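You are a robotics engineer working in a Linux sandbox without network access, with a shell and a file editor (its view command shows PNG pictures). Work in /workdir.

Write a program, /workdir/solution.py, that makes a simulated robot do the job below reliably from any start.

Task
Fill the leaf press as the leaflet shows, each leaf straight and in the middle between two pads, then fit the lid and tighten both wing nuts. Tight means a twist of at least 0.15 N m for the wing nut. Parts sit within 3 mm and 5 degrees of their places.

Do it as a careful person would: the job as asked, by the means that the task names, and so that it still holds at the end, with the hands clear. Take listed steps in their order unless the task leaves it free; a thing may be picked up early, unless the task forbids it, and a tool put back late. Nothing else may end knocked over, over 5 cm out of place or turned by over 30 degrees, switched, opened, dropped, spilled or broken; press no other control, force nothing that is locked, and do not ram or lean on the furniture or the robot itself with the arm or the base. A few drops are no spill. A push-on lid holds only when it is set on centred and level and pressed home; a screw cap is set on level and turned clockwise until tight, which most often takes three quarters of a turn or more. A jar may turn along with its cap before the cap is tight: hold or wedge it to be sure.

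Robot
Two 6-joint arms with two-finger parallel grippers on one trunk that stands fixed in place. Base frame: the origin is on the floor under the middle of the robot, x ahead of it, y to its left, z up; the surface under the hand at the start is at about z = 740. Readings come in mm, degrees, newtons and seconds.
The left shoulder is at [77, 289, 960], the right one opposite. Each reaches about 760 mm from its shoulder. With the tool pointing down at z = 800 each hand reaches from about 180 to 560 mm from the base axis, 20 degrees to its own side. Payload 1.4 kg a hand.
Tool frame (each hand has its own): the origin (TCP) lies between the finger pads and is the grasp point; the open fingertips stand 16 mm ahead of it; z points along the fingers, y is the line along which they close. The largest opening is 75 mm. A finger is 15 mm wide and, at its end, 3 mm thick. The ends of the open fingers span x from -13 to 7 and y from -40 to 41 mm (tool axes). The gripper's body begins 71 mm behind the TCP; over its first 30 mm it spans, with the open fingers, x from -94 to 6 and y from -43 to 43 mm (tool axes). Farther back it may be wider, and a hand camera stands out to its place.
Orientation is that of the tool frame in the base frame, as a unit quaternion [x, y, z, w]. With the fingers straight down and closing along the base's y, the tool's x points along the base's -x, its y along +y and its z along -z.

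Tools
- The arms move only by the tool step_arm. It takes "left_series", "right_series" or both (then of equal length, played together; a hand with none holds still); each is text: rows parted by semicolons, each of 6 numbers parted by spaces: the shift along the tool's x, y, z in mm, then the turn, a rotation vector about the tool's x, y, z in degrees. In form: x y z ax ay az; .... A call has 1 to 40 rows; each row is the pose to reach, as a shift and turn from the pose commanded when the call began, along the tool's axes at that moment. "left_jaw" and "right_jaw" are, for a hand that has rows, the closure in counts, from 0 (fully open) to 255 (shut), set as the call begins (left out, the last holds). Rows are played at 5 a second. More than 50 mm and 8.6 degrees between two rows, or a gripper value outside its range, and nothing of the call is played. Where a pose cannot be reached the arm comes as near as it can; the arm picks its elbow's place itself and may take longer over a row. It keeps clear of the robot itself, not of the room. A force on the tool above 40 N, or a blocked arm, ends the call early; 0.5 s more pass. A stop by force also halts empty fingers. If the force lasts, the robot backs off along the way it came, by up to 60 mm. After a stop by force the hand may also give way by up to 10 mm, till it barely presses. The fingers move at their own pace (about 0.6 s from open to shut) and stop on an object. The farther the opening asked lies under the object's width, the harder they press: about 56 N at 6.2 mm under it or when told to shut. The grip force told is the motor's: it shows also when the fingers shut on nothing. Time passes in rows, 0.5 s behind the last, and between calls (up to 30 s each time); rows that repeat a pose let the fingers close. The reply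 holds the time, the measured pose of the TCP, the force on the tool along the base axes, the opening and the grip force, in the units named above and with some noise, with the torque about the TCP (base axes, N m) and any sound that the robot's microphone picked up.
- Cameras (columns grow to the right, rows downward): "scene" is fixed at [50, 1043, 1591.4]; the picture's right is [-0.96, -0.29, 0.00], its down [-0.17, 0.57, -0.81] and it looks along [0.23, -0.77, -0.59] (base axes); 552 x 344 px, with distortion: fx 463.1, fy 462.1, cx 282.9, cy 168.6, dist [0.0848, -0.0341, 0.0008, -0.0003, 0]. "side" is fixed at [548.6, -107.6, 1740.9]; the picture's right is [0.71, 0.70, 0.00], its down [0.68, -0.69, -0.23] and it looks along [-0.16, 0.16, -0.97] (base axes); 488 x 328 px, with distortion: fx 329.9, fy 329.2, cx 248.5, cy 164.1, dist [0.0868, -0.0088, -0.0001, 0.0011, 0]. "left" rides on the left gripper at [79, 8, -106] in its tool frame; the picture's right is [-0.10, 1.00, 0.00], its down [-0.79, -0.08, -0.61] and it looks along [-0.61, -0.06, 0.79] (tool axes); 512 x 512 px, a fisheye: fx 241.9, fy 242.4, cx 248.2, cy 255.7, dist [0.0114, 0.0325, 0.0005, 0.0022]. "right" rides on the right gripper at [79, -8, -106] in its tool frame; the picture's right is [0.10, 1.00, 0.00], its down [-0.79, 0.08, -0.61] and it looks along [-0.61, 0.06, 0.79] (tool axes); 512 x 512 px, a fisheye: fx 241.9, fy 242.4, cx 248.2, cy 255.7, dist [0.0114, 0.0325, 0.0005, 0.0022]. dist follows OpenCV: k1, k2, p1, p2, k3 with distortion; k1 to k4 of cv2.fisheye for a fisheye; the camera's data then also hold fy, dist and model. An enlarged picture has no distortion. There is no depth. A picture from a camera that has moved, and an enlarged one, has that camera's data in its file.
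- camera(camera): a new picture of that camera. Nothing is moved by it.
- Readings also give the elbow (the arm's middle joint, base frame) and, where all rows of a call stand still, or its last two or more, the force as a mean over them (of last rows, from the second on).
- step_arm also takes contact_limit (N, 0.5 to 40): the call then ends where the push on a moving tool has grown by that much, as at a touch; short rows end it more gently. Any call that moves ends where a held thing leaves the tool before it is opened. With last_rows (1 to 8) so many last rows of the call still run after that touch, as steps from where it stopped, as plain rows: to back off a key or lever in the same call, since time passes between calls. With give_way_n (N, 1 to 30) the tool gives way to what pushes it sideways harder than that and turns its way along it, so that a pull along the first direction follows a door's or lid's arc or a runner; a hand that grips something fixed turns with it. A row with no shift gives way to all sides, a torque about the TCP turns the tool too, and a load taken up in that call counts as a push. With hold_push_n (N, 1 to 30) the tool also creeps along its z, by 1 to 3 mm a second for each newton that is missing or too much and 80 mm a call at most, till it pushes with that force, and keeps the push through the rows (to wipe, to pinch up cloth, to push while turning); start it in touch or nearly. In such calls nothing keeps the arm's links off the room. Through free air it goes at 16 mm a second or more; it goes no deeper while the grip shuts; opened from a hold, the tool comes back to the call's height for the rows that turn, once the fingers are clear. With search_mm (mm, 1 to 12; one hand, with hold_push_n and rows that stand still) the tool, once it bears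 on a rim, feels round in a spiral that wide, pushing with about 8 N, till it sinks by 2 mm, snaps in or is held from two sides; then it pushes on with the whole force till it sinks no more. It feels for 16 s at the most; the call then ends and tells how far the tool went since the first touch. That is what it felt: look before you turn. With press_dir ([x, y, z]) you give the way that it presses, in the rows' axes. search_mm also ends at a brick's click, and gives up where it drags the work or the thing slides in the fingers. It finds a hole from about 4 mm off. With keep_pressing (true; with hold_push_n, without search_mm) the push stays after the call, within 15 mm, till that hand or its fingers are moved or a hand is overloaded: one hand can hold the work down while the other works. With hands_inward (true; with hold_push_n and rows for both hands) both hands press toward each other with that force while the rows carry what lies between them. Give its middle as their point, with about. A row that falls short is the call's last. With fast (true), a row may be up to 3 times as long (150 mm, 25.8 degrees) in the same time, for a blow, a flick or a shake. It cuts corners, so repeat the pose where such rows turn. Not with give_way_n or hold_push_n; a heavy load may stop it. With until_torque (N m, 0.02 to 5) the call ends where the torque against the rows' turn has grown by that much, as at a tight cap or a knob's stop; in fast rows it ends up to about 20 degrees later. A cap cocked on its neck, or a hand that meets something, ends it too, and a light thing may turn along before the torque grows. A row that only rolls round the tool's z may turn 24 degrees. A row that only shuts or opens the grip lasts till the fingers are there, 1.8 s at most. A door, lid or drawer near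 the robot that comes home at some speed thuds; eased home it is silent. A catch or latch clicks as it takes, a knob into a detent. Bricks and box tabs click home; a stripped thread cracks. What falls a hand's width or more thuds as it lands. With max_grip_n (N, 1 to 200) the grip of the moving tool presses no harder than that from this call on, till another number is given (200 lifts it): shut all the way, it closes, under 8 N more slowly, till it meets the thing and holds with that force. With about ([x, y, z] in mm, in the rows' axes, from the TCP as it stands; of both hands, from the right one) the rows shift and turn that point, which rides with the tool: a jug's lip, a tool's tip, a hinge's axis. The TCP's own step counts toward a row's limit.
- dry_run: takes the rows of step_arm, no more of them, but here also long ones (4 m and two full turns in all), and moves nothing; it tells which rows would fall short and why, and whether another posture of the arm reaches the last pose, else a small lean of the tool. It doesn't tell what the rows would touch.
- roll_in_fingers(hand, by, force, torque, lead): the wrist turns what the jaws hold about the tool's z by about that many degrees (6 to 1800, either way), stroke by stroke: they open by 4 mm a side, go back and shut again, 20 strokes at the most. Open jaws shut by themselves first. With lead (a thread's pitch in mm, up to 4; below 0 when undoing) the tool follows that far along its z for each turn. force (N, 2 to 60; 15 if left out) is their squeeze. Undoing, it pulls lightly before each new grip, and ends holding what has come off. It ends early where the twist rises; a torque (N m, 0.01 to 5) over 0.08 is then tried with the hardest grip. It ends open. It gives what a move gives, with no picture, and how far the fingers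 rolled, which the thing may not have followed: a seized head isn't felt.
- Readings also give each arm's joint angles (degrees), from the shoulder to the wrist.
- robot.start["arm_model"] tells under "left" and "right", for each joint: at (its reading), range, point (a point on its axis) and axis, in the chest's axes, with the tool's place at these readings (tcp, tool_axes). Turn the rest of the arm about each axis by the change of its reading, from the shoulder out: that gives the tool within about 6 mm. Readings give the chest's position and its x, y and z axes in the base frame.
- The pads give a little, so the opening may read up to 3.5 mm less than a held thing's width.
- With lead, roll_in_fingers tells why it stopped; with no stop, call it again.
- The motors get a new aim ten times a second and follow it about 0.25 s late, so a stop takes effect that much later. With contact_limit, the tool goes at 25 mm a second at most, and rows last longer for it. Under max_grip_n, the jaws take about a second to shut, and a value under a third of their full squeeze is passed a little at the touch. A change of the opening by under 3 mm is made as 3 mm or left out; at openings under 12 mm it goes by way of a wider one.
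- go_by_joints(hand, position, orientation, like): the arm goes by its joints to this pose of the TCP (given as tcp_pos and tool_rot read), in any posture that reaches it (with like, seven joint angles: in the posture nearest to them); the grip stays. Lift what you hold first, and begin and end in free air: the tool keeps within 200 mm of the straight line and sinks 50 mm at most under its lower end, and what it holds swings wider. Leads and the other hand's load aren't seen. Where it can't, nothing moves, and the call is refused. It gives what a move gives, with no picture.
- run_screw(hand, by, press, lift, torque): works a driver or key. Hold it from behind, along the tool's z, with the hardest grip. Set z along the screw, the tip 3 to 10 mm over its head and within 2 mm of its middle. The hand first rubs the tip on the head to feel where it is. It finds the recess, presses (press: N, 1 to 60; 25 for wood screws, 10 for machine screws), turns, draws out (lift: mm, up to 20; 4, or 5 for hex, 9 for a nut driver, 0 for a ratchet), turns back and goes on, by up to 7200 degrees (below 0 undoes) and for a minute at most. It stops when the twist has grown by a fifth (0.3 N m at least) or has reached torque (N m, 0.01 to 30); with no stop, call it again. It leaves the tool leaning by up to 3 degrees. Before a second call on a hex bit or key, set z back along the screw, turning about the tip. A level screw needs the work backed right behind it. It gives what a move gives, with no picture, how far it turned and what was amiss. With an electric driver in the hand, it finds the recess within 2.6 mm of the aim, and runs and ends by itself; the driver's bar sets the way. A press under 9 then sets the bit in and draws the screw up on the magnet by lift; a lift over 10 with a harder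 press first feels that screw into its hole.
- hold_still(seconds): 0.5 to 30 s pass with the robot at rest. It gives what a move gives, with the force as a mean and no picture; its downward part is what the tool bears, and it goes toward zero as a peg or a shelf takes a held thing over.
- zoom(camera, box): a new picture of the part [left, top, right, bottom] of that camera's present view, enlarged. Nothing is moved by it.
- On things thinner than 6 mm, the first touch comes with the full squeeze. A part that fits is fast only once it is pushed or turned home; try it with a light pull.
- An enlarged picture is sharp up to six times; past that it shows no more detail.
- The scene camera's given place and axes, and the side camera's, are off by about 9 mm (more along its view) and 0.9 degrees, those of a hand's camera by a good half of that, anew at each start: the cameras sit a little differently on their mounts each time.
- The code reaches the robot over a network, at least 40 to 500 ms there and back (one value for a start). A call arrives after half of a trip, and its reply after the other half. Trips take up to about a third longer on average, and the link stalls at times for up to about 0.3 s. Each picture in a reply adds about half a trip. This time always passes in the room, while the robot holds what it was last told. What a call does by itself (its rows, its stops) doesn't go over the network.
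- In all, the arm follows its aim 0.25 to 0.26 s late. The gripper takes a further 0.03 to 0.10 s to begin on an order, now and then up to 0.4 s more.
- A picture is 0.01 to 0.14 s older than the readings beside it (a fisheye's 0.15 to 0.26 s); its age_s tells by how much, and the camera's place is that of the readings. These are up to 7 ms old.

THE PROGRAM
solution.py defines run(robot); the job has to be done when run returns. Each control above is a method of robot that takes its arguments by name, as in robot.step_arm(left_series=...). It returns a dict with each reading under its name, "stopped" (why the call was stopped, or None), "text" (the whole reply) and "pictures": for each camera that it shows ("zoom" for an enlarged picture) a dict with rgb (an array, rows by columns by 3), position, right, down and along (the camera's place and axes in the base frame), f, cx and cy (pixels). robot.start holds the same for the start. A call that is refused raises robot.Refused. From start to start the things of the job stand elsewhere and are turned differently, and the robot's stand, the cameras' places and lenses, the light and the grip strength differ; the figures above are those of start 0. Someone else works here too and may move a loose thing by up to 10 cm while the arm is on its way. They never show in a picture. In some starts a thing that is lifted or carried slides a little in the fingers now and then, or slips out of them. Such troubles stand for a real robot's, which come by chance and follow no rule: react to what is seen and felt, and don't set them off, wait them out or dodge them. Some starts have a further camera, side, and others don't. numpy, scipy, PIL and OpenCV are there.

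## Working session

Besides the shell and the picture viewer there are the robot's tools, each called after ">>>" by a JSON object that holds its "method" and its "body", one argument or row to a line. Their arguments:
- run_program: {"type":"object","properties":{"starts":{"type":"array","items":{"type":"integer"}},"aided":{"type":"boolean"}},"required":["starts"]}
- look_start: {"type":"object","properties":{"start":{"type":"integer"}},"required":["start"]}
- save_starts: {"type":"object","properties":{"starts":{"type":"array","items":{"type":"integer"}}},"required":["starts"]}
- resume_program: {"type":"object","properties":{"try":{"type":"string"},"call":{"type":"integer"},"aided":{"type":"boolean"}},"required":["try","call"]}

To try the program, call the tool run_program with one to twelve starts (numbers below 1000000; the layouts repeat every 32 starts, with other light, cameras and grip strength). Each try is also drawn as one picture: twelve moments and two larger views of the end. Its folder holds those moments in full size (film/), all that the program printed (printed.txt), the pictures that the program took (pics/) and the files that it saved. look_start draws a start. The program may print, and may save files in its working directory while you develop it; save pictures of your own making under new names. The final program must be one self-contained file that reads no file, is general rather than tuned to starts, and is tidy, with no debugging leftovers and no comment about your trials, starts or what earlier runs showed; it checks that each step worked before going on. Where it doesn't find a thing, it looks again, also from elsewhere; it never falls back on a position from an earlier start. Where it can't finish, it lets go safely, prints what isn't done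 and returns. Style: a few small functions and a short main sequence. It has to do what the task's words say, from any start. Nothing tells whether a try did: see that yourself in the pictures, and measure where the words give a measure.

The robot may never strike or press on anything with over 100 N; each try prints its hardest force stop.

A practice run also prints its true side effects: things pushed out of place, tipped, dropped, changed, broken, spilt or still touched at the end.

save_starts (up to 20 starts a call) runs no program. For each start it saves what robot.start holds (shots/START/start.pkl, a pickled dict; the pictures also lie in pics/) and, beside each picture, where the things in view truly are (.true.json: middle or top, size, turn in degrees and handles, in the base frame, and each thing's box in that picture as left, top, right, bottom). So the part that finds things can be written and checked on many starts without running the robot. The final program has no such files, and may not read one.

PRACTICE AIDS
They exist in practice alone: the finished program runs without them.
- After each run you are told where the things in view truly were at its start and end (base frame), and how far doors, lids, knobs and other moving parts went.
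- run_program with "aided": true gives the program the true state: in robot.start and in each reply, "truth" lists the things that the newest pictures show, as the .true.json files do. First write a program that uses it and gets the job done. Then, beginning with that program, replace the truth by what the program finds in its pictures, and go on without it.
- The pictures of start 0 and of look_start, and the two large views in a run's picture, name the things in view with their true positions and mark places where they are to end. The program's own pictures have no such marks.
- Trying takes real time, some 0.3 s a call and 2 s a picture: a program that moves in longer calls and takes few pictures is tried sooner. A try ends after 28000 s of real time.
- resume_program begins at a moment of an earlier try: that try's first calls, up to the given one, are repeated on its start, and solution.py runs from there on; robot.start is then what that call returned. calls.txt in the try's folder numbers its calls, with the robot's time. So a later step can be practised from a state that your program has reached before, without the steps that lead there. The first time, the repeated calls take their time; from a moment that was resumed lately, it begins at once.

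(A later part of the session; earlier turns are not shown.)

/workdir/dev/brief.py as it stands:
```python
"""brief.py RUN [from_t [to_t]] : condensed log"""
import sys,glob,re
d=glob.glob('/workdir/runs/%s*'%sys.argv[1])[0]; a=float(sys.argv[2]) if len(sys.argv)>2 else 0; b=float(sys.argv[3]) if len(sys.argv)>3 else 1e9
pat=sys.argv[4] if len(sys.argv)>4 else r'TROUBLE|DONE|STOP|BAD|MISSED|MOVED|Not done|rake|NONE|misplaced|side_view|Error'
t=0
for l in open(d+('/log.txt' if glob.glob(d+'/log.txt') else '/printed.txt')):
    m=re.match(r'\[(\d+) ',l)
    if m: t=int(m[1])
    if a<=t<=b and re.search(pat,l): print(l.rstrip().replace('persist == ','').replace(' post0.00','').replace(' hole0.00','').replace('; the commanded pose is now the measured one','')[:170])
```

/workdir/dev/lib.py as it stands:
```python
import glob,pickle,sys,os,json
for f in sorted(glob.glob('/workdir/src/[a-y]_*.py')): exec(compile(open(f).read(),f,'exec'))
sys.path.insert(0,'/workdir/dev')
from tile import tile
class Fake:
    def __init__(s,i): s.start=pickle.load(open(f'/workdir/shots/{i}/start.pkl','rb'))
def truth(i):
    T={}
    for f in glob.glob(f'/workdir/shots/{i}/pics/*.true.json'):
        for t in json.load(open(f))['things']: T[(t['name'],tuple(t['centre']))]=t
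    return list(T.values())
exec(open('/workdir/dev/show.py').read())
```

```bash
cd /workdir
tail -12 runs/025_start3/log.txt | cut -c1-170; tail -12 runs/025_start20/log.txt | cut -c1-170; python3 dev/brief.py 025_start0 700 1035 . | head -70
```

```text
[144 p29] sight_press left (447.0 156.7 742.0 y22.8 t0.0) top(447.2 156.5 741.9 y22.9 t0.2) s0.97 post0.99
[144 p29] plan_move press base (447.0 156.7 742.0 y22.8 t0.0) right at-8 tilt30 -> (310.0 -120.0 742.0 y90.0 t0.0)
[156 p30] sight_press right (447.7 155.9 742.1 y22.7 t0.0) top(447.6 155.6 742.7 y22.6 t0.2) s0.96 post0.90
[166 p30] pick press base w55.8
[181 p31] sight_press right (309.4 -121.5 742.1 y90.0 t0.0) top(307.2 -123.2 741.5 y90.2 t0.9) s0.96 post0.99
[181 p31] persist == DONE place_press  call 82 cpu 6
[183 p32] sight_press right (309.2 -122.2 742.2 y89.7 t0.0) top(311.8 -120.2 743.4 y89.8 t0.3) s0.96 post0.97
[188 p33] sight_press right (309.9 -121.8 741.9 y89.8 t0.0) top(307.4 -122.0 741.9 y89.9 t0.6) s0.95 post0.97
[194 p34] sight_press right (311.4 -120.9 741.7 y89.9 t0.0) top(310.0 -121.9 740.8 y89.9 t0.4) s0.92 post0.82
[198 p35] sight_press right (310.7 -121.2 742.3 y89.9 t0.0) top(311.4 -120.5 742.7 y89.8 t0.2) s0.97 post0.96
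[203 p36] sight_press right (311.0 -121.3 742.2 y89.9 t0.0) top(310.9 -121.6 742.3 y89.8 t0.1) s0.94 post0.88
[203 p36] Not done, because the right hand cannot get near enough to look.
[124 p29] sight_press left (344.9 138.2 742.1 y11.5 t0.0) top(345.0 138.1 742.1 y11.5 t0.2) s0.97 post0.99
[124 p29] plan_move press base (344.9 138.2 742.1 y11.5 t0.0) left at0 tilt0 -> (290.0 100.0 742.0 y80.0 t0.0)
[129 p30] sight_press left (344.8 137.8 742.0 y11.5 t0.0) top(344.4 138.0 742.1 y11.5 t0.2) s0.98 post0.96
[137 p30] pick press base w55.6
[152 p31] sight_press left (289.0 103.2 742.6 y80.3 t0.0) top(289.0 103.3 742.9 y80.2 t0.5) s0.92 post0.85
[152 p31] persist == DONE place_press  call 78 cpu 6
[154 p32] sight_press left (289.3 103.4 742.1 y80.2 t0.0) top(289.5 103.1 742.2 y80.3 t0.4) s0.98 post0.99
[158 p33] sight_press left (288.9 103.1 742.6 y80.1 t0.0) top(288.9 102.9 743.1 y80.1 t0.2) s0.91 post0.83
[163 p34] sight_press left (289.5 102.8 742.0 y80.1 t0.0) top(289.4 103.0 742.2 y80.2 t0.5) s0.92 post0.85
[166 p35] sight_press left (289.4 103.4 741.6 y80.1 t0.0) top(289.3 103.5 741.3 y80.0 t0.2) s0.96 post1.00
[171 p36] sight_press left (289.7 102.9 741.7 y80.1 t0.0) top(289.0 102.7 741.3 y80.1 t0.5) s0.85 post0.82
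[171 p36] Not done, because the left hand cannot get near enough to look.
[703 p121] sight_press left (423.3 30.2 742.8 y90.2 t0.0) top(424.6 29.5 743.3 y90.2 t0.6) s0.99 bolts 0.91 tip1.00 off[-0.7 -1.4  0.2  0.1]
[703 p121] side_view_error [ 0.9 -0.5 -0.9 -0.3]
[706 p122] measure_load [ 0.05 -0.01 -4.1  -0.22 -0.74 -0.01] w55.3 s0.95 r0.12 hole0.96
[719 p123] measure_load [-0.03  0.01  0.04 -0.2   0.    0.02] w55.3 s0.95 r0.11 hole0.96
[725 p124] sight_press left (423.7 30.5 742.2 y89.9 t0.0) top(423.9 30.2 743.2 y89.9 t0.2) s0.99 bolts 0.87 tip1.00 off[-0.3 -0.2  0.9  0.1]
[725 p124] misplaced pad OK [ 0.2   0.19  0.96 -0.2  -0.06  0.07] s0.96 r0.09
[725 p124] DONE add_layer pad call 359 cpu 32
[734 p126] sight right lid (524.0 -144.0 748.0 y78.0 t0.0) -> (524.2 -144.3 751.8 y74.3 t0.0) s1.00 r0.04 hole1.00
[734 p126] plan_move lid (524.2 -144.3 751.8 y74.3 t0.0) right at0 tilt0 -> (423.7 30.5 778.2 y89.9 t0.0)
[742 p127] sight_press right (424.4 30.5 742.0 y90.2 t0.0) top(424.6 30.6 742.3 y90.2 t0.3) s0.99 bolts 0.74 tip0.86 off[ 0.  -0.   0.4  0. ]
[746 p128] sight right lid (524.2 -144.3 751.8 y74.3 t0.0) -> (525.0 -142.6 750.7 y74.2 t0.0) s0.99 r0.08 hole0.92
[756 p128] pick lid w55.6
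[757 p129] measure_load [-0.23  0.78  1.68  0.08  0.21 -0.52] w55.6 s1.00 r0.07 hole1.00
[762 p130] sight_press right (424.9 30.6 742.4 y90.3 t0.0) top(425.8 30.3 743.4 y90.0 t0.4) s0.99 bolts 0.79 tip0.80 off[-0.3 -1.   0.7 -0.3]
[762 p130] side_view_error [-0.1  0.5 -0.4 -0.2]
[765 p131] TROUBLE in measure_load : the right hand does not hold the part as it should
[765 p131] Trying again, because the right hand does not hold the part as it should.
[778 p133] sight right lid (520.0 -140.0 748.0 y78.0 t0.0) -> (521.7 -138.9 752.4 y74.7 t0.0) s1.00 r0.04 hole1.00
[778 p133] plan_move lid (521.7 -138.9 752.4 y74.7 t0.0) right at0 tilt0 -> (424.9 30.6 778.4 y90.3 t0.0)
[785 p134] sight_press right (423.8 30.7 741.9 y90.2 t0.0) top(423.8 30.7 742.2 y90.2 t0.4) s0.99 bolts 0.77 tip0.94 off[0.  0.  0.4 0. ]
[790 p135] sight right lid (521.7 -138.9 752.4 y74.7 t0.0) -> (521.3 -136.0 750.9 y74.7 t0.0) s1.00 r0.07 hole0.96
[799 p135] pick lid w55.6
[802 p135] note right STOP stopped in row 4 (right hand): the held thing left the tool
[802 p135] TROUBLE in fetch : the right arm was stopped as it rose: stopped in row 4 (right hand): the held thing left the tool
[802 p135] Trying again, because the right arm was stopped as it rose: stopped in row 4 (right hand): the held thing left the tool.
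[813 p137] sight right lid (524.0 -140.0 748.0 y78.0 t0.0) -> (525.9 -138.8 752.3 y75.5 t0.0) s1.00 r0.04 hole1.00
[813 p137] plan_move lid (525.9 -138.8 752.3 y75.5 t0.0) right at0 tilt0 -> (423.8 30.7 777.9 y90.2 t0.0)
[820 p138] sight_press right (424.4 30.7 741.9 y90.2 t0.0) top(424.5 30.7 742.4 y90.3 t0.3) s1.00 bolts 0.74 tip0.94 off[-0.1 -0.   0.7  0.1]
[825 p139] sight right lid (525.9 -138.8 752.3 y75.5 t0.0) -> (527.5 -137.8 751.2 y75.4 t0.0) s1.00 r0.06 hole1.00
[834 p139] pick lid w55.6
[835 p140] measure_load [-1.7  -0.15  0.27  0.    0.18 -0.2 ] w55.6 s1.00 r0.06 hole1.00
[840 p141] sight_press right (425.0 31.1 742.5 y90.2 t0.0) top(426.0 30.6 742.8 y90.2 t0.4) s0.99 bolts 0.82 tip0.86 off[-0.5 -1.1 -0.1  0. ]
[840 p141] side_view_error [-0.4  0.6 -0.7  0. ]
[843 p142] measure_load [-0.02 -0.02 -3.36 -0.15 -1.97  0.08] w55.6 s0.79 r0.29 hole0.38
[843 p142] TROUBLE in thread_on : the right hand cannot reach its aim
[843 p142] Trying again, because the right hand cannot reach its aim.
[856 p144] sight right lid (524.0 -140.0 748.0 y78.0 t0.0) -> (524.9 -139.9 752.5 y76.0 t0.0) s1.00 r0.04 hole1.00
[856 p144] plan_move lid (524.9 -139.9 752.5 y76.0 t0.0) right at0 tilt0 -> (425.0 31.1 778.5 y90.2 t0.0)
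[864 p145] sight_press right (424.3 30.6 742.1 y90.2 t0.0) top(424.4 30.7 742.6 y90.3 t0.2) s0.99 bolts 0.75 tip0.81 off[ 0.  -0.   0.6  0. ]
[868 p146] sight right lid (524.9 -139.9 752.5 y76.0 t0.0) -> (523.3 -140.2 749.1 y75.8 t0.0) s1.00 r0.07 hole0.96
[874 p146] pick lid w55.6
[876 p147] measure_load [ 0.17  0.37  1.8  -0.05  0.46 -0.06] w55.6 s1.00 r0.06 hole1.00
[881 p148] sight_press right (424.9 31.0 742.2 y90.2 t0.0) top(425.9 30.6 742.5 y90.2 t0.3) s0.99 bolts 0.82 tip0.86 off[-0.4 -1.   0.1 -0. ]
[881 p148] side_view_error [-0.4  0.6 -0.2  0.1]
[884 p149] measure_load [-0.55 -0.08 -2.31 -0.96 -0.92 -0.03] w55.6 s0.80 r0.28 hole0.46
[900 p150] measure_load [ 0.67  0.05  0.    0.99 -0.6  -0.01] w55.6 s0.96 r0.13 hole0.88
[906 p151] sight_press right (426.0 33.6 742.3 y90.4 t0.0) top(426.9 32.2 746.1 y90.2 t0.1) s0.98 bolts 0.74 tip0.61 off[-1.4 -0.8  3.4 -0.2]
[906 p151] misplaced lid OK [-2.04 -0.99  2.08 -0.05 -0.73 -0.18] s0.90 r0.17 hole0.50
[906 p151] DONE add_layer lid call 456 cpu 40
[915 p153] sight_nut left [379.43 -66.06] -> None
[915 p154] sight_nut left [398.3  286.55] -> None
[915 p155] sight_nut left [419.9 139.2] -> (418.9 138.9 743.7 y88.7 t0.7)
[925 p156] sight_nut left [418.98 138.82] -> None
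[925 p156] grip_nut left rel0 tilt0 MOVED
[933 p157] sight_nut left [418.98 138.82] -> (416.9 139.3 742.4 y88.6 t0.8)
[938 p158] sight_nut left [417.04 139.2 ] -> None
[938 p158] grip_nut left rel0 tilt0 MOVED
[946 p159] sight_nut left [417.04 139.2 ] -> (417.2 139.4 742.3 y88.7 t0.8)
[952 p160] sight_nut left [417.32 139.32] -> None
[952 p160] grip_nut left rel0 tilt0 MOVED
[959 p161] sight_nut left [417.32 139.32] -> (416.9 139.4 742.4 y88.7 t0.9)
[965 p162] sight_nut left [417.07 139.29] -> None
[965 p162] grip_nut left rel0 tilt0 MOVED
[973 p163] sight_nut left [417.07 139.29] -> (417.1 139.7 742.4 y88.6 t0.9)
[978 p164] sight_nut left [417.18 139.56] -> None
[978 p164] grip_nut left rel0 tilt0 MOVED
[986 p165] sight_nut left [417.18 139.56] -> (417.2 139.5 742.8 y88.6 t0.8)
[991 p166] sight_nut left [417.28 139.42] -> None
[991 p166] grip_nut left rel0 tilt0 MOVED
[999 p167] sight_nut left [417.28 139.42] -> (416.9 139.5 742.2 y88.7 t0.8)
```

```bash
cd /workdir; python3 dev/fits.py 025_start0 131 142 149 155 156 151
```

```text
(no output)
```

View /workdir/view/t.png

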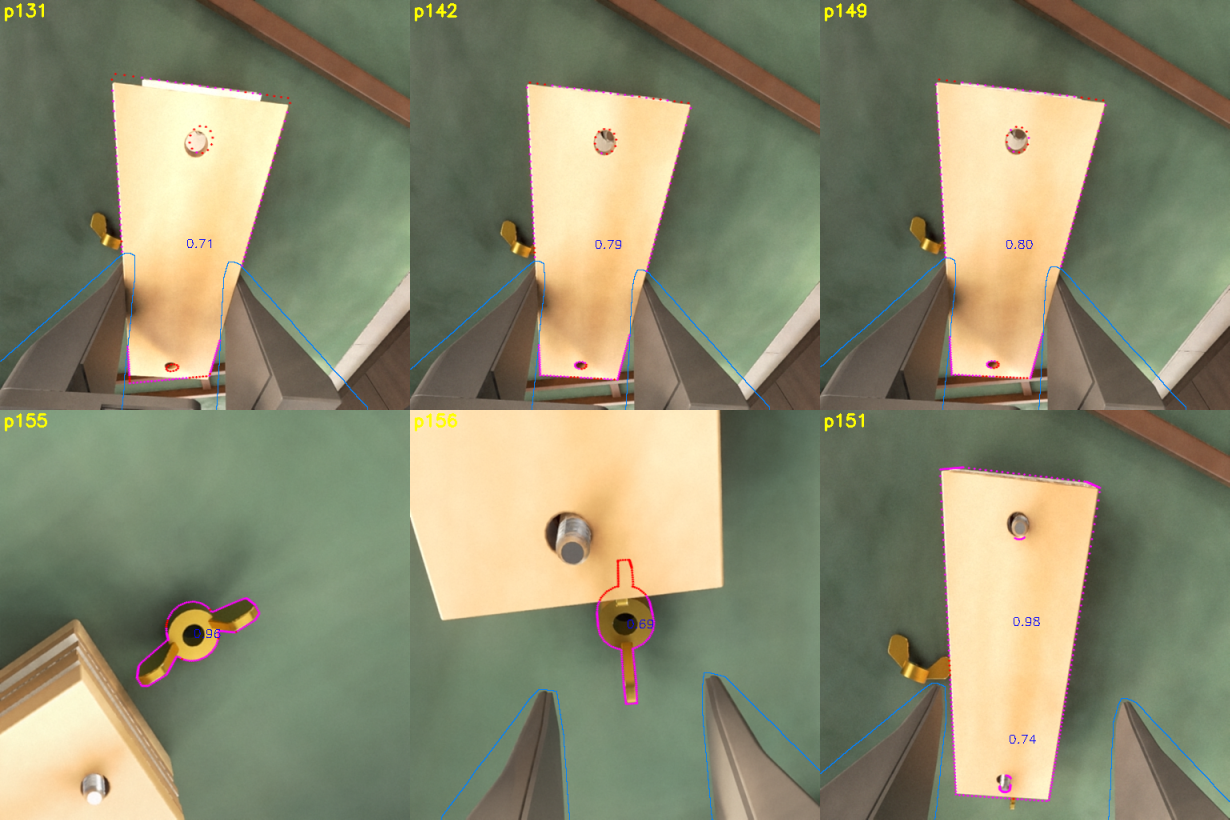

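```bash
cd /workdir; python3 dev/brief.py 025_start8 702 850 . | cut -c1-150| head -60; echo; python3 dev/brief.py 025_start29 680 790 . | cut -c1-150| head -30
```

```text
[702 p133] sight_press left (365.4 12.0 742.7 y90.1 t0.0) top(364.9 13.0 745.2 y90.2 t0.7) s0.98 bolts 1.00 tip1.00 off[1.  0.4 2.1 0.1]
[702 p133] misplaced pad OK [ 0.72  0.35  2.5   0.37 -0.82  0.06] s0.96 r0.11
[702 p133] DONE add_layer pad call 379 cpu 36
[711 p135] sight right lid (280.0 -262.0 748.0 y96.0 t0.0) -> None s0.70 r0.33
[711 p136] sight right lid (640.0 -96.0 748.0 y108.0 t0.0) -> (662.3 -85.6 741.6 y120.2 t17.7) s0.96 r0.10 hole0.75
[711 p136] plan_move lid (662.3 -85.6 741.6 y120.2 t17.7) NONE
[711 p136] plan_move lid (662.3 -85.6 741.6 y120.2 t17.7) NONE
[717 p137] sight right lid (662.3 -85.6 741.6 y120.2 t17.7) -> None s0.90 r0.18 hole0.12
[717 p137] rake lid (662.3 -85.6 741.6 y120.2 t17.7) -> None
[723 p139] sight right lid (640.0 -94.0 748.0 y108.0 t0.0) -> (662.0 -84.5 741.4 y120.4 t17.7) s0.98 r0.09 hole0.83
[723 p139] plan_move lid (662.0 -84.5 741.4 y120.4 t17.7) NONE
[723 p139] plan_move lid (662.0 -84.5 741.4 y120.4 t17.7) NONE
[728 p140] sight right lid (662.0 -84.5 741.4 y120.4 t17.7) -> None s0.90 r0.17 hole0.12
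[728 p140] rake lid (662.0 -84.5 741.4 y120.4 t17.7) -> None
[733 p142] sight right lid (652.0 -88.0 748.0 y120.0 t0.0) -> (661.2 -86.2 744.5 y120.2 t17.8) s0.99 r0.09 hole0.92
[733 p142] plan_move lid (661.2 -86.2 744.5 y120.2 t17.8) NONE
[733 p142] plan_move lid (661.2 -86.2 744.5 y120.2 t17.8) NONE
[740 p143] sight right lid (661.2 -86.2 744.5 y120.2 t17.8) -> None s0.90 r0.18 hole0.12
[740 p143] rake lid (661.2 -86.2 744.5 y120.2 t17.8) -> None
[745 p145] sight right lid (624.0 -96.0 748.0 y90.0 t0.0) -> (661.3 -85.3 742.4 y120.2 t17.7) s1.00 r0.08 hole1.00
[745 p145] plan_move lid (661.3 -85.3 742.4 y120.2 t17.7) NONE
[745 p145] plan_move lid (661.3 -85.3 742.4 y120.2 t17.7) NONE
[751 p146] sight right lid (661.3 -85.3 742.4 y120.2 t17.7) -> None s0.90 r0.18 hole0.12
[751 p146] rake lid (661.3 -85.3 742.4 y120.2 t17.7) -> None
[756 p148] sight right lid (280.0 -262.0 748.0 y96.0 t0.0) -> None s0.65 r0.38
[756 p149] sight right lid (640.0 -94.0 748.0 y108.0 t0.0) -> (661.3 -85.5 743.4 y120.2 t17.8) s1.00 r0.08 hole1.00
[756 p149] plan_move lid (661.3 -85.5 743.4 y120.2 t17.8) NONE
[756 p149] plan_move lid (661.3 -85.5 743.4 y120.2 t17.8) NONE
[762 p150] sight right lid (661.3 -85.5 743.4 y120.2 t17.8) -> None s0.91 r0.16 hole0.17
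[762 p150] rake lid (661.3 -85.5 743.4 y120.2 t17.8) -> None
[768 p152] sight right lid (280.0 -264.0 748.0 y96.0 t0.0) -> None s0.63 r0.40
[768 p153] sight right lid (650.0 -88.0 748.0 y120.0 t0.0) -> (661.5 -85.3 743.3 y120.3 t17.7) s1.00 r0.08 hole1.00
[768 p153] plan_move lid (661.5 -85.3 743.3 y120.3 t17.7) NONE
[768 p153] plan_move lid (661.5 -85.3 743.3 y120.3 t17.7) NONE
[774 p154] sight right lid (661.5 -85.3 743.3 y120.3 t17.7) -> (657.2 -87.9 747.0 y120.0 t18.3) s0.92 r0.17 hole0.38
[784 p154] rake lid (661.5 -85.3 743.3 y120.3 t17.7) -> (574.9 -135.4 747.0 y120.0 t18.3)
[788 p155] sight right lid (574.9 -135.4 747.0 y120.0 t18.3) -> None s0.19 r0.82
[790 p157] sight right lid (640.0 -94.0 748.0 y102.0 t0.0) -> (661.7 -85.4 744.0 y115.1 t17.2) s1.00 r0.08 hole1.00
[790 p157] plan_move lid (661.7 -85.4 744.0 y115.1 t17.2) NONE
[790 p157] plan_move lid (661.7 -85.4 744.0 y115.1 t17.2) NONE
[797 p158] sight right lid (661.7 -85.4 744.0 y115.1 t17.2) -> (659.5 -88.3 747.3 y114.9 t17.7) s0.97 r0.12 hole0.71
[806 p158] rake lid (661.7 -85.4 744.0 y115.1 t17.2) -> (573.4 -128.4 747.3 y114.9 t17.7)
[806 p158] TROUBLE in fetch : the lid cannot be picked up
[806 p158] Trying again, because the lid cannot be picked up.
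[813 p160] sight right lid (628.0 -98.0 748.0 y90.0 t0.0) -> (655.5 -90.1 743.3 y108.4 t19.5) s0.99 r0.07 hole0.92
[813 p160] plan_move lid (655.5 -90.1 743.3 y108.4 t19.5) NONE
[813 p160] plan_move lid (655.5 -90.1 743.3 y108.4 t19.5) NONE
[819 p161] sight right lid (655.5 -90.1 743.3 y108.4 t19.5) -> (650.5 -93.1 748.6 y107.8 t20.1) s0.92 r0.16 hole0.33
[829 p161] rake lid (655.5 -90.1 743.3 y108.4 t19.5) -> (560.1 -122.2 748.6 y107.8 t20.1)
[832 p162] sight right lid (560.1 -122.2 748.6 y107.8 t20.1) -> None s0.20 r0.81
[835 p164] sight right lid (280.0 -264.0 748.0 y96.0 t0.0) -> None s0.65 r0.38
[835 p165] sight right lid (618.0 -102.0 748.0 y90.0 t0.0) -> (636.6 -97.7 749.2 y100.2 t7.6) s1.00 r0.06 hole1.00
[835 p165] plan_move lid (636.6 -97.7 749.2 y100.2 t7.6) NONE
[835 p165] plan_move lid (636.6 -97.7 749.2 y100.2 t7.6) NONE
[842 p166] sight right lid (636.6 -97.7 749.2 y100.2 t7.6) -> (636.5 -99.8 750.7 y99.5 t7.8) s1.00 r0.11 hole1.00

[686 p129] rake lid (678.1 -113.2 734.8 y133.2 t0.0) -> (606.6 -178.0 731.7 y133.0 t0.0)
[690 p130] sight right lid (606.6 -178.0 731.7 y133.0 t0.0) -> None s0.04 r0.97
[696 p133] sight right lid (664.0 -118.0 748.0 y132.0 t0.0) -> (678.0 -111.9 734.6 y133.2 t0.0) s0.99 r0.07 hole1.00
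[696 p133] plan_move lid (678.0 -111.9 734.6 y133.2 t0.0) NONE
[696 p133] plan_move lid (678.0 -111.9 734.6 y133.2 t0.0) NONE
[702 p134] sight right lid (678.0 -111.9 734.6 y133.2 t0.0) -> (676.3 -113.1 731.7 y133.0 t0.0) s0.99 r0.09 hole1.00
[711 p134] rake lid (678.0 -111.9 734.6 y133.2 t0.0) -> (606.8 -177.9 731.7 y133.0 t0.0)
[715 p135] sight right lid (606.8 -177.9 731.7 y133.0 t0.0) -> None s0.04 r0.97 hole0.12
[721 p138] sight right lid (666.0 -118.0 748.0 y132.0 t0.0) -> (678.3 -112.4 735.1 y133.1 t0.0) s0.99 r0.06 hole1.00
[721 p138] plan_move lid (678.3 -112.4 735.1 y133.1 t0.0) NONE
[721 p138] plan_move lid (678.3 -112.4 735.1 y133.1 t0.0) NONE
[727 p139] sight right lid (678.3 -112.4 735.1 y133.1 t0.0) -> (676.6 -112.8 731.8 y132.9 t0.0) s0.99 r0.09 hole1.00
[737 p139] rake lid (678.3 -112.4 735.1 y133.1 t0.0) -> (607.0 -177.4 731.8 y132.9 t0.0)
[740 p140] sight right lid (607.0 -177.4 731.8 y132.9 t0.0) -> None s0.04 r0.96 hole0.08
[747 p143] sight right lid (664.0 -118.0 748.0 y132.0 t0.0) -> (678.3 -112.4 734.8 y133.1 t0.0) s0.99 r0.06 hole1.00
[747 p143] plan_move lid (678.3 -112.4 734.8 y133.1 t0.0) NONE
[747 p143] plan_move lid (678.3 -112.4 734.8 y133.1 t0.0) NONE
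[752 p144] sight right lid (678.3 -112.4 734.8 y133.1 t0.0) -> (676.6 -113.1 732.0 y132.9 t0.0) s0.99 r0.09 hole1.00
[762 p144] rake lid (678.3 -112.4 734.8 y133.1 t0.0) -> (607.0 -177.7 732.0 y132.9 t0.0)
[766 p145] sight right lid (607.0 -177.7 732.0 y132.9 t0.0) -> None s0.05 r0.95 hole0.08
[772 p148] sight right lid (666.0 -120.0 748.0 y132.0 t0.0) -> (678.6 -113.1 734.9 y133.1 t0.0) s0.99 r0.07 hole1.00
[772 p148] plan_move lid (678.6 -113.1 734.9 y133.1 t0.0) NONE
[772 p148] plan_move lid (678.6 -113.1 734.9 y133.1 t0.0) NONE
[777 p149] sight right lid (678.6 -113.1 734.9 y133.1 t0.0) -> (676.5 -112.9 731.6 y132.9 t0.0) s0.99 r0.10 hole1.00
[787 p149] rake lid (678.6 -113.1 734.9 y133.1 t0.0) -> (606.9 -177.5 731.6 y132.9 t0.0)
[787 p149] TROUBLE in fetch : the lid cannot be picked up
[787 p149] Trying again, because the lid cannot be picked up.
```

```bash
cd /workdir; python3 dev/brief.py 025_start10 247 340 'leaf|load|press' | cut -c1-170; echo; python3 dev/brief.py 025_start8 270 356 'leaf|load|press' | cut -c1-170;  echo; python3 dev/brief.py 025_start6 410 510 'leaf|load|press' | cut -c1-170
```

```text
[247 p56] sight_press left (303.1 39.1 743.0 y79.9 t0.0) top(302.3 39.9 744.9 y80.0 t0.1) s0.99 bolts 1.00 tip1.00 off[0.3 0.7 1.2 0.1]
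[256 p58] sight right red leaf (360.0 -134.0 748.0 y96.0 t0.0) -> (357.9 -121.8 750.5 y-81.6 t0.0) s0.95 r0.18
[256 p58] plan_move red leaf (357.9 -121.8 750.5 y-81.6 t0.0) right at6 tilt0 -> (303.1 39.1 759.5 y79.9 t0.0)
[261 p59] sight right red leaf (357.9 -121.8 750.5 y-81.6 t0.0) -> (356.4 -119.8 751.5 y-81.9 t0.0) s0.96 r0.15
[271 p59] pick red leaf w38.3
[273 p60] measure_load [-0.08 -0.38  0.28 -0.56 -0.25  0.02] w38.3 s0.97 r0.15
[280 p61] sight_press right (303.4 39.5 742.3 y80.2 t0.0) top(302.7 39.8 744.4 y80.2 t0.3) s1.00 bolts 0.62 tip1.00 off[ 0.2  0.8  1.7 -0.1]
[280 p61] measure_load [-1.96 -0.27 -1.83  0.26 -1.37  4.71] w38.0 s0.96 r0.17
[282 p62] sight_press right MISSED top(301.8 39.9 744.3 y80.2 t0.5) s0.98 bolts 0.88 tip0.49 off[-1.8  0.9  2.9  0.1]
[282 p62] TROUBLE in lay_leaf : the red leaf cannot be brought over the middle of the press
[282 p62] Trying again, because the red leaf cannot be brought over the middle of the press.
[298 p64] sight right red leaf (356.0 -132.0 748.0 y102.0 t0.0) -> (353.9 -119.7 750.9 y-76.5 t0.0) s0.93 r0.20
[298 p64] plan_move red leaf (353.9 -119.7 750.9 y-76.5 t0.0) right at6 tilt0 -> (303.4 39.5 758.8 y80.2 t0.0)
[304 p65] sight right red leaf (353.9 -119.7 750.9 y-76.5 t0.0) -> (353.4 -118.4 751.7 y-77.0 t0.0) s0.95 r0.16
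[314 p65] pick red leaf w38.3
[315 p66] measure_load [ 0.28 -1.52 -0.48 -2.09 -0.32 -0.16] w38.3 s0.96 r0.16
[322 p67] sight_press right (303.4 39.0 742.0 y80.3 t0.0) top(302.5 39.3 743.6 y80.1 t0.4) s1.00 bolts 0.40 tip1.00 off[ 0.2  0.9  1.6 -0.1]
[322 p67] measure_load [ 0.75 -0.01 -1.32  0.51 -0.78 -0.06] w38.3 s0.93 r0.20
[325 p68] sight_press right (302.3 40.3 742.0 y80.3 t0.0) top(301.4 40.3 744.3 y80.4 t0.5) s0.99 bolts 0.95 tip0.83 off[-0.1  0.9  2.3  0.1]
[325 p68] measure_load [ 0.28  0.15 -0.58  0.03  0.25  0.01] w38.3 s0.97 r0.16
[330 p69] sight_press right (302.0 39.8 740.3 y80.0 t0.0) top(301.5 40.4 744.0 y80.3 t0.5) s1.00 bolts 0.95 tip0.92 off[0.  0.7 5.3 0.3]
[330 p69] measure_load [-0.07 -0.02  0.17 -0.03  0.24  0.02] w38.3 s0.97 r0.16
[335 p70] sight_press right (301.6 39.3 740.8 y80.0 t0.0) top(301.1 39.9 744.7 y80.2 t0.4) s0.99 bolts 0.94 tip0.92 off[0.2 0.6 4.9 0.2]
[335 p70] measure_load [-0.09  0.    0.19 -0.12  0.07  0.03] w38.3 s0.96 r0.16
[335 p70] lay_leaf before release [ 1.  -0.1  9.3 -0.4 -0.   0.1]
[338 p71] sight_press right (303.1 38.2 743.0 y80.2 t0.0) top(304.5 38.4 745.5 y80.2 t0.5) s0.99 bolts 1.00 tip1.00 off[ 0.2 -1.1  1.9 -0. ]
[338 p71] misplaced red leaf OK [ 0.87  0.66 -1.01  0.36 -0.37 -0.27] s0.99 r0.13
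[338 p71] DONE add_layer red leaf call 190 cpu 16

[276 p59] pick red leaf w38.2
[278 p60] measure_load [-0.09  1.18  1.13 -0.81 -0.53 -0.25] w38.2 s0.99 r0.13
[285 p61] sight_press right (370.1 13.8 742.0 y90.9 t0.0) top(369.0 13.6 744.8 y90.7 t0.4) s1.00 bolts 0.75 tip1.00 off[-0.2  0.8  2.9 -0.4]
[285 p61] measure_load [ 1.27 -0.   -2.02  0.87 -1.18 -0.08] w38.2 s0.97 r0.14
[288 p62] sight_press right (369.7 14.9 742.1 y90.7 t0.0) top(368.4 14.4 744.4 y90.8 t0.4) s0.99 bolts 1.00 tip1.00 off[-0.3  1.2  2.1  0.1]
[288 p62] measure_load [-0.56  0.02  0.9  -0.13  1.15  0.09] w38.2 s0.97 r0.16
[293 p63] sight_press right (369.5 14.8 741.9 y90.6 t0.0) top(368.2 14.6 744.2 y90.7 t0.3) s0.98 bolts 0.97 tip0.86 off[-0.3  1.2  2.5  0. ]
[293 p63] measure_load [-0.09  0.01  0.07  0.16  0.07  0.03] w38.2 s0.98 r0.16
[299 p64] sight_press right (369.3 15.0 742.0 y90.6 t0.0) top(368.1 14.9 744.0 y90.7 t0.2) s0.98 bolts 0.95 tip0.92 off[-0.1  1.2  2.1  0. ]
[299 p64] measure_load [ 0.01 -0.04  0.04  0.33 -0.11 -0.1 ] w38.2 s0.96 r0.16
[304 p65] sight_press right (368.9 15.5 741.9 y90.7 t0.0) top(367.6 15.4 743.9 y90.7 t0.2) s0.98 bolts 0.97 tip1.00 off[-0.2  1.2  2.1  0. ]
[304 p65] measure_load [ 0.05  0.01 -0.17 -0.13 -0.01  0.08] w38.2 s0.98 r0.16
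[304 p65] lay_leaf before release [-0.7 -0.7  8.9 -0.2 -0.1 -0. ]
[308 p66] sight_press right (367.2 15.1 742.8 y91.1 t0.0) top(365.9 14.8 745.6 y91.1 t0.5) s0.99 bolts 0.98 tip1.00 off[-0.2  1.3  2.3  0. ]
[308 p66] misplaced red leaf BAD [-0.9  -2.6  -0.63  0.07 -0.3  -0.39] s0.97 r0.14
[318 p67] sight left red leaf (369.8 14.3 758.7 y90.7 t0.3) -> (373.3 12.3 759.3 y90.3 t0.0) s0.96 r0.16
[318 p67] plan_move red leaf (373.3 12.3 759.3 y90.3 t0.0) left at6 tilt0 -> (367.2 15.1 759.3 y91.1 t0.0)
[322 p68] sight left red leaf (373.3 12.3 759.3 y90.3 t0.0) -> (370.3 12.0 758.5 y90.2 t0.0) s0.97 r0.14
[332 p68] pick red leaf w38.2
[334 p69] measure_load [-0.44 -1.6  -0.27  0.96  0.61  0.5 ] w38.2 s0.95 r0.16
[337 p70] sight_press left (368.4 13.8 742.4 y90.7 t0.0) top(369.2 14.3 744.5 y90.6 t0.2) s1.00 bolts 1.00 tip1.00 off[ 0.2 -0.9  1.6 -0.1]
[337 p70] measure_load [-0.35  0.07 -0.73 -0.68  0.59 -0.05] w38.2 s0.93 r0.20
[340 p71] sight_press left (368.4 14.7 742.2 y90.9 t0.0) top(369.3 15.2 744.0 y90.8 t0.2) s0.99 bolts 0.85 tip0.53 off[ 0.2 -1.   1.1 -0.1]
[340 p71] measure_load [ 0.17  0.07  0.19  0.82 -0.55  0.06] w38.2 s0.97 r0.15
[345 p72] sight_press left (367.7 13.3 742.2 y90.7 t0.0) top(368.6 13.7 743.8 y90.7 t0.2) s0.99 bolts 0.88 tip0.50 off[ 0.3 -1.   1.4 -0. ]
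[345 p72] measure_load [ 0.01  0.03 -0.06  0.21 -0.19  0.01] w38.2 s0.98 r0.14
[350 p73] sight_press left (367.5 13.1 742.1 y90.7 t0.0) top(368.4 13.5 743.8 y90.6 t0.1) s0.99 bolts 0.86 tip0.50 off[ 0.3 -1.   1.3 -0.1]
[350 p73] measure_load [-0.13 -0.01 -0.13 -0.34  0.19 -0.03] w38.2 s0.99 r0.13
[350 p73] lay_leaf before release [-0.1  0.2  0.9 -0.3 -0.1 -0.3]
[354 p74] sight_press left (368.5 13.3 742.8 y90.9 t0.0) top(369.6 14.1 745.1 y90.8 t0.2) s0.99 bolts 1.00 tip1.00 off[ 0.5 -1.2  1.7 -0.1]
[354 p74] misplaced red leaf OK [ 0.03  0.03 -0.72  0.03  0.48 -0.39] s0.97 r0.15
[354 p74] DONE add_layer red leaf call 195 cpu 16

[416 p79] pick yellow leaf w38.7
[417 p80] measure_load [-0.65 -2.07  0.87 -2.5   1.05 -0.74] w38.7 s0.95 r0.15
[422 p81] sight_press right (320.5 80.8 743.0 y89.5 t0.0) top(321.6 80.0 744.9 y89.7 t0.1) s1.00 bolts 0.98 tip1.00 off[-0.8 -1.1  1.2  0.2]
[422 p81] measure_load [-0.96 -0.19 -2.39 -3.14  1.6  -0.11] w38.7 s0.88 r0.23
[424 p82] sight_press right (319.1 80.6 742.4 y89.5 t0.0) top(320.2 79.8 744.5 y89.7 t0.1) s0.99 bolts 0.93 tip0.89 off[-0.7 -1.1  1.8  0.2]
[424 p82] measure_load [ 0.52 -0.04  1.01 -0.62 -1.81 -0.01] w38.7 s0.79 r0.30
[430 p83] sight_press right (318.5 81.0 740.5 y89.5 t0.0) top(319.9 80.2 743.9 y89.7 t0.0) s0.98 bolts 0.90 tip0.97 off[-1.2 -1.4  4.3  0.1]
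[430 p83] measure_load [ 0.07 -0.    0.06  0.43 -0.02  0.06] w38.7 s0.77 r0.31
[436 p84] sight_press right (319.5 80.3 741.6 y89.3 t0.0) top(321.5 79.1 745.1 y89.5 t2.1) s0.98 bolts 0.93 tip0.91 off[-1.2 -2.   3.8  0.1]
[436 p84] measure_load [ 0.02  0.01  0.1  -0.66 -0.15 -0.07] w38.7 s0.85 r0.24
[442 p85] sight_press right (318.1 80.7 740.4 y89.3 t0.0) top(320.1 79.7 745.4 y89.6 t2.7) s0.98 bolts 0.88 tip0.89 off[-1.4 -2.   5.8  0.3]
[442 p85] measure_load [ 0.13 -0.03  0.23  0.22 -0.24 -0.04] w38.7 s0.78 r0.29
[448 p86] sight_press right (319.3 80.2 742.5 y89.4 t0.0) top(321.1 79.4 745.5 y89.6 t2.8) s0.96 bolts 0.87 tip0.81 off[-0.6 -1.8  2.8  0.2]
[448 p86] measure_load [-0.1   0.04 -0.33  0.17  0.41  0.05] w38.7 s0.82 r0.27
[454 p86] TROUBLE in lay_leaf : the yellow leaf cannot be brought over the middle of the press
[454 p86] Trying again, because the yellow leaf cannot be brought over the middle of the press.
[467 p88] sight right yellow leaf (492.0 -94.0 748.0 y84.0 t0.0) -> (493.0 -86.2 749.6 y-93.4 t0.0) s0.97 r0.14
[467 p88] plan_move yellow leaf (493.0 -86.2 749.6 y-93.4 t0.0) right at2 tilt0 -> (319.3 80.2 765.5 y-90.6 t0.0)
[472 p89] sight right yellow leaf (493.0 -86.2 749.6 y-93.4 t0.0) -> (492.6 -86.0 748.7 y-93.6 t0.0) s0.94 r0.16
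[484 p89] pick yellow leaf w39.0
[485 p90] measure_load [-0.51  0.1   0.93 -0.3   1.01  0.  ] w39.0 s0.95 r0.15
[490 p91] sight_press right (321.2 79.2 743.0 y89.4 t0.0) top(322.5 78.7 744.6 y89.4 t0.1) s1.00 bolts 1.00 tip1.00 off[-0.6 -1.2  1.1 -0. ]
[490 p91] measure_load [-0.67 -0.15 -1.52 -1.52  1.03 -0.11] w39.0 s0.87 r0.23
[493 p92] sight_press right (319.8 79.5 742.0 y89.2 t0.0) top(321.0 78.6 744.8 y89.3 t0.0) s0.99 bolts 0.90 tip0.87 off[-0.8 -1.3  2.7  0.1]
[493 p92] measure_load [ 0.16 -0.09 -0.13 -1.83 -0.99  0.09] w39.0 s0.74 r0.32
[499 p93] sight_press right (318.2 80.7 740.2 y89.2 t0.0) top(319.7 79.7 745.0 y89.4 t2.1) s0.99 bolts 0.90 tip0.92 off[-1.2 -1.5  5.6  0.2]
[499 p93] measure_load [ 0.11  0.06  0.3  -2.32 -0.43 -0.34] w39.0 s0.80 r0.30
[505 p94] sight_press right (317.9 80.6 741.4 y89.3 t0.0) top(318.9 79.8 745.5 y89.3 t2.9) s0.98 bolts 0.94 tip0.97 off[-0.9 -1.   4.4  0. ]
[505 p94] measure_load [-0.04 -0.03 -0.08  1.81  0.11  0.26] w38.7 s0.76 r0.32
[505 p94] lay_leaf before release [-0.3  0.6 12.9  1.9  0.3  0.1]
[509 p95] sight_press right (316.0 81.3 743.0 y90.0 t0.0) top(315.0 80.6 745.1 y90.3 t0.3) s1.00 bolts 0.97 tip1.00 off[-0.7  1.1  1.5  0.3]
[509 p95] misplaced yellow leaf BAD [ 0.31  2.25 -1.4  -0.69  1.29  0.08] s0.99 r0.11
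```

```bash
cd /workdir; ls; wc -l src/*.py dev/*.py
```

```text
dev
pics
runs
shots
solution.py
src
start0
view
   103 src/a_geometry.py
   148 src/b_shapes.py
   346 src/c_vision.py
   385 src/d_arm.py
   195 src/e_cell.py
   327 src/f_layers.py
   360 src/g_nuts.py
    30 src/z_main.py
    24 dev/aid.py
    49 dev/aid2.py
    30 dev/base.py
     9 dev/brief.py
    36 dev/cal1.py
    43 dev/cal2.py
    25 dev/cal3.py
    15 dev/cal4.py
    30 dev/cal5.py
    20 dev/cal6.py
    29 dev/cal7.py
    13 dev/col1.py
    14 dev/crop.py
    11 dev/crop_bolts.py
     6 dev/ed.py
    28 dev/exp1.py
    30 dev/exp10.py
    15 dev/exp11.py
    14 dev/exp12.py
     7 dev/exp13.py
    53 dev/exp2.py
    24 dev/exp3.py
    15 dev/exp4.py
    21 dev/exp5.py
    36 dev/exp6.py
    40 dev/exp7.py
    15 dev/exp8.py
    15 dev/exp9.py
    15 dev/fit0.py
    22 dev/fits.py
    20 dev/fr1.py
    17 dev/fr2.py
    23 dev/fr3.py
    37 dev/kin.py
    50 dev/leaf1.py
    16 dev/leaflet.py
    12 dev/lib.py
    21 dev/m_nuts.py
    21 dev/mont.py
    13 dev/names.py
    37 dev/nut1.py
     5 dev/raw.py
    13 dev/reach.py
    14 dev/resume.py
    27 dev/shapes1.py
    37 dev/shapes2.py
     9 dev/show.py
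     9 dev/summ.py
    11 dev/t_base.py
    19 dev/t_bolt.py
    14 dev/t_chart.py
    21 dev/t_col.py
    16 dev/t_fing.py
    12 dev/t_fing2.py
    11 dev/t_fing3.py
    23 dev/t_ink.py
     8 dev/t_lid.py
    20 dev/t_path.py
    36 dev/t_plan.py
    12 dev/t_poses.py
    14 dev/t_press.py
    16 dev/t_thr.py
     9 dev/t_walk.py
     9 dev/t_wood.py
    17 dev/tile.py
   105 dev/trace.py
    38 dev/vis.py
  3390 total
```

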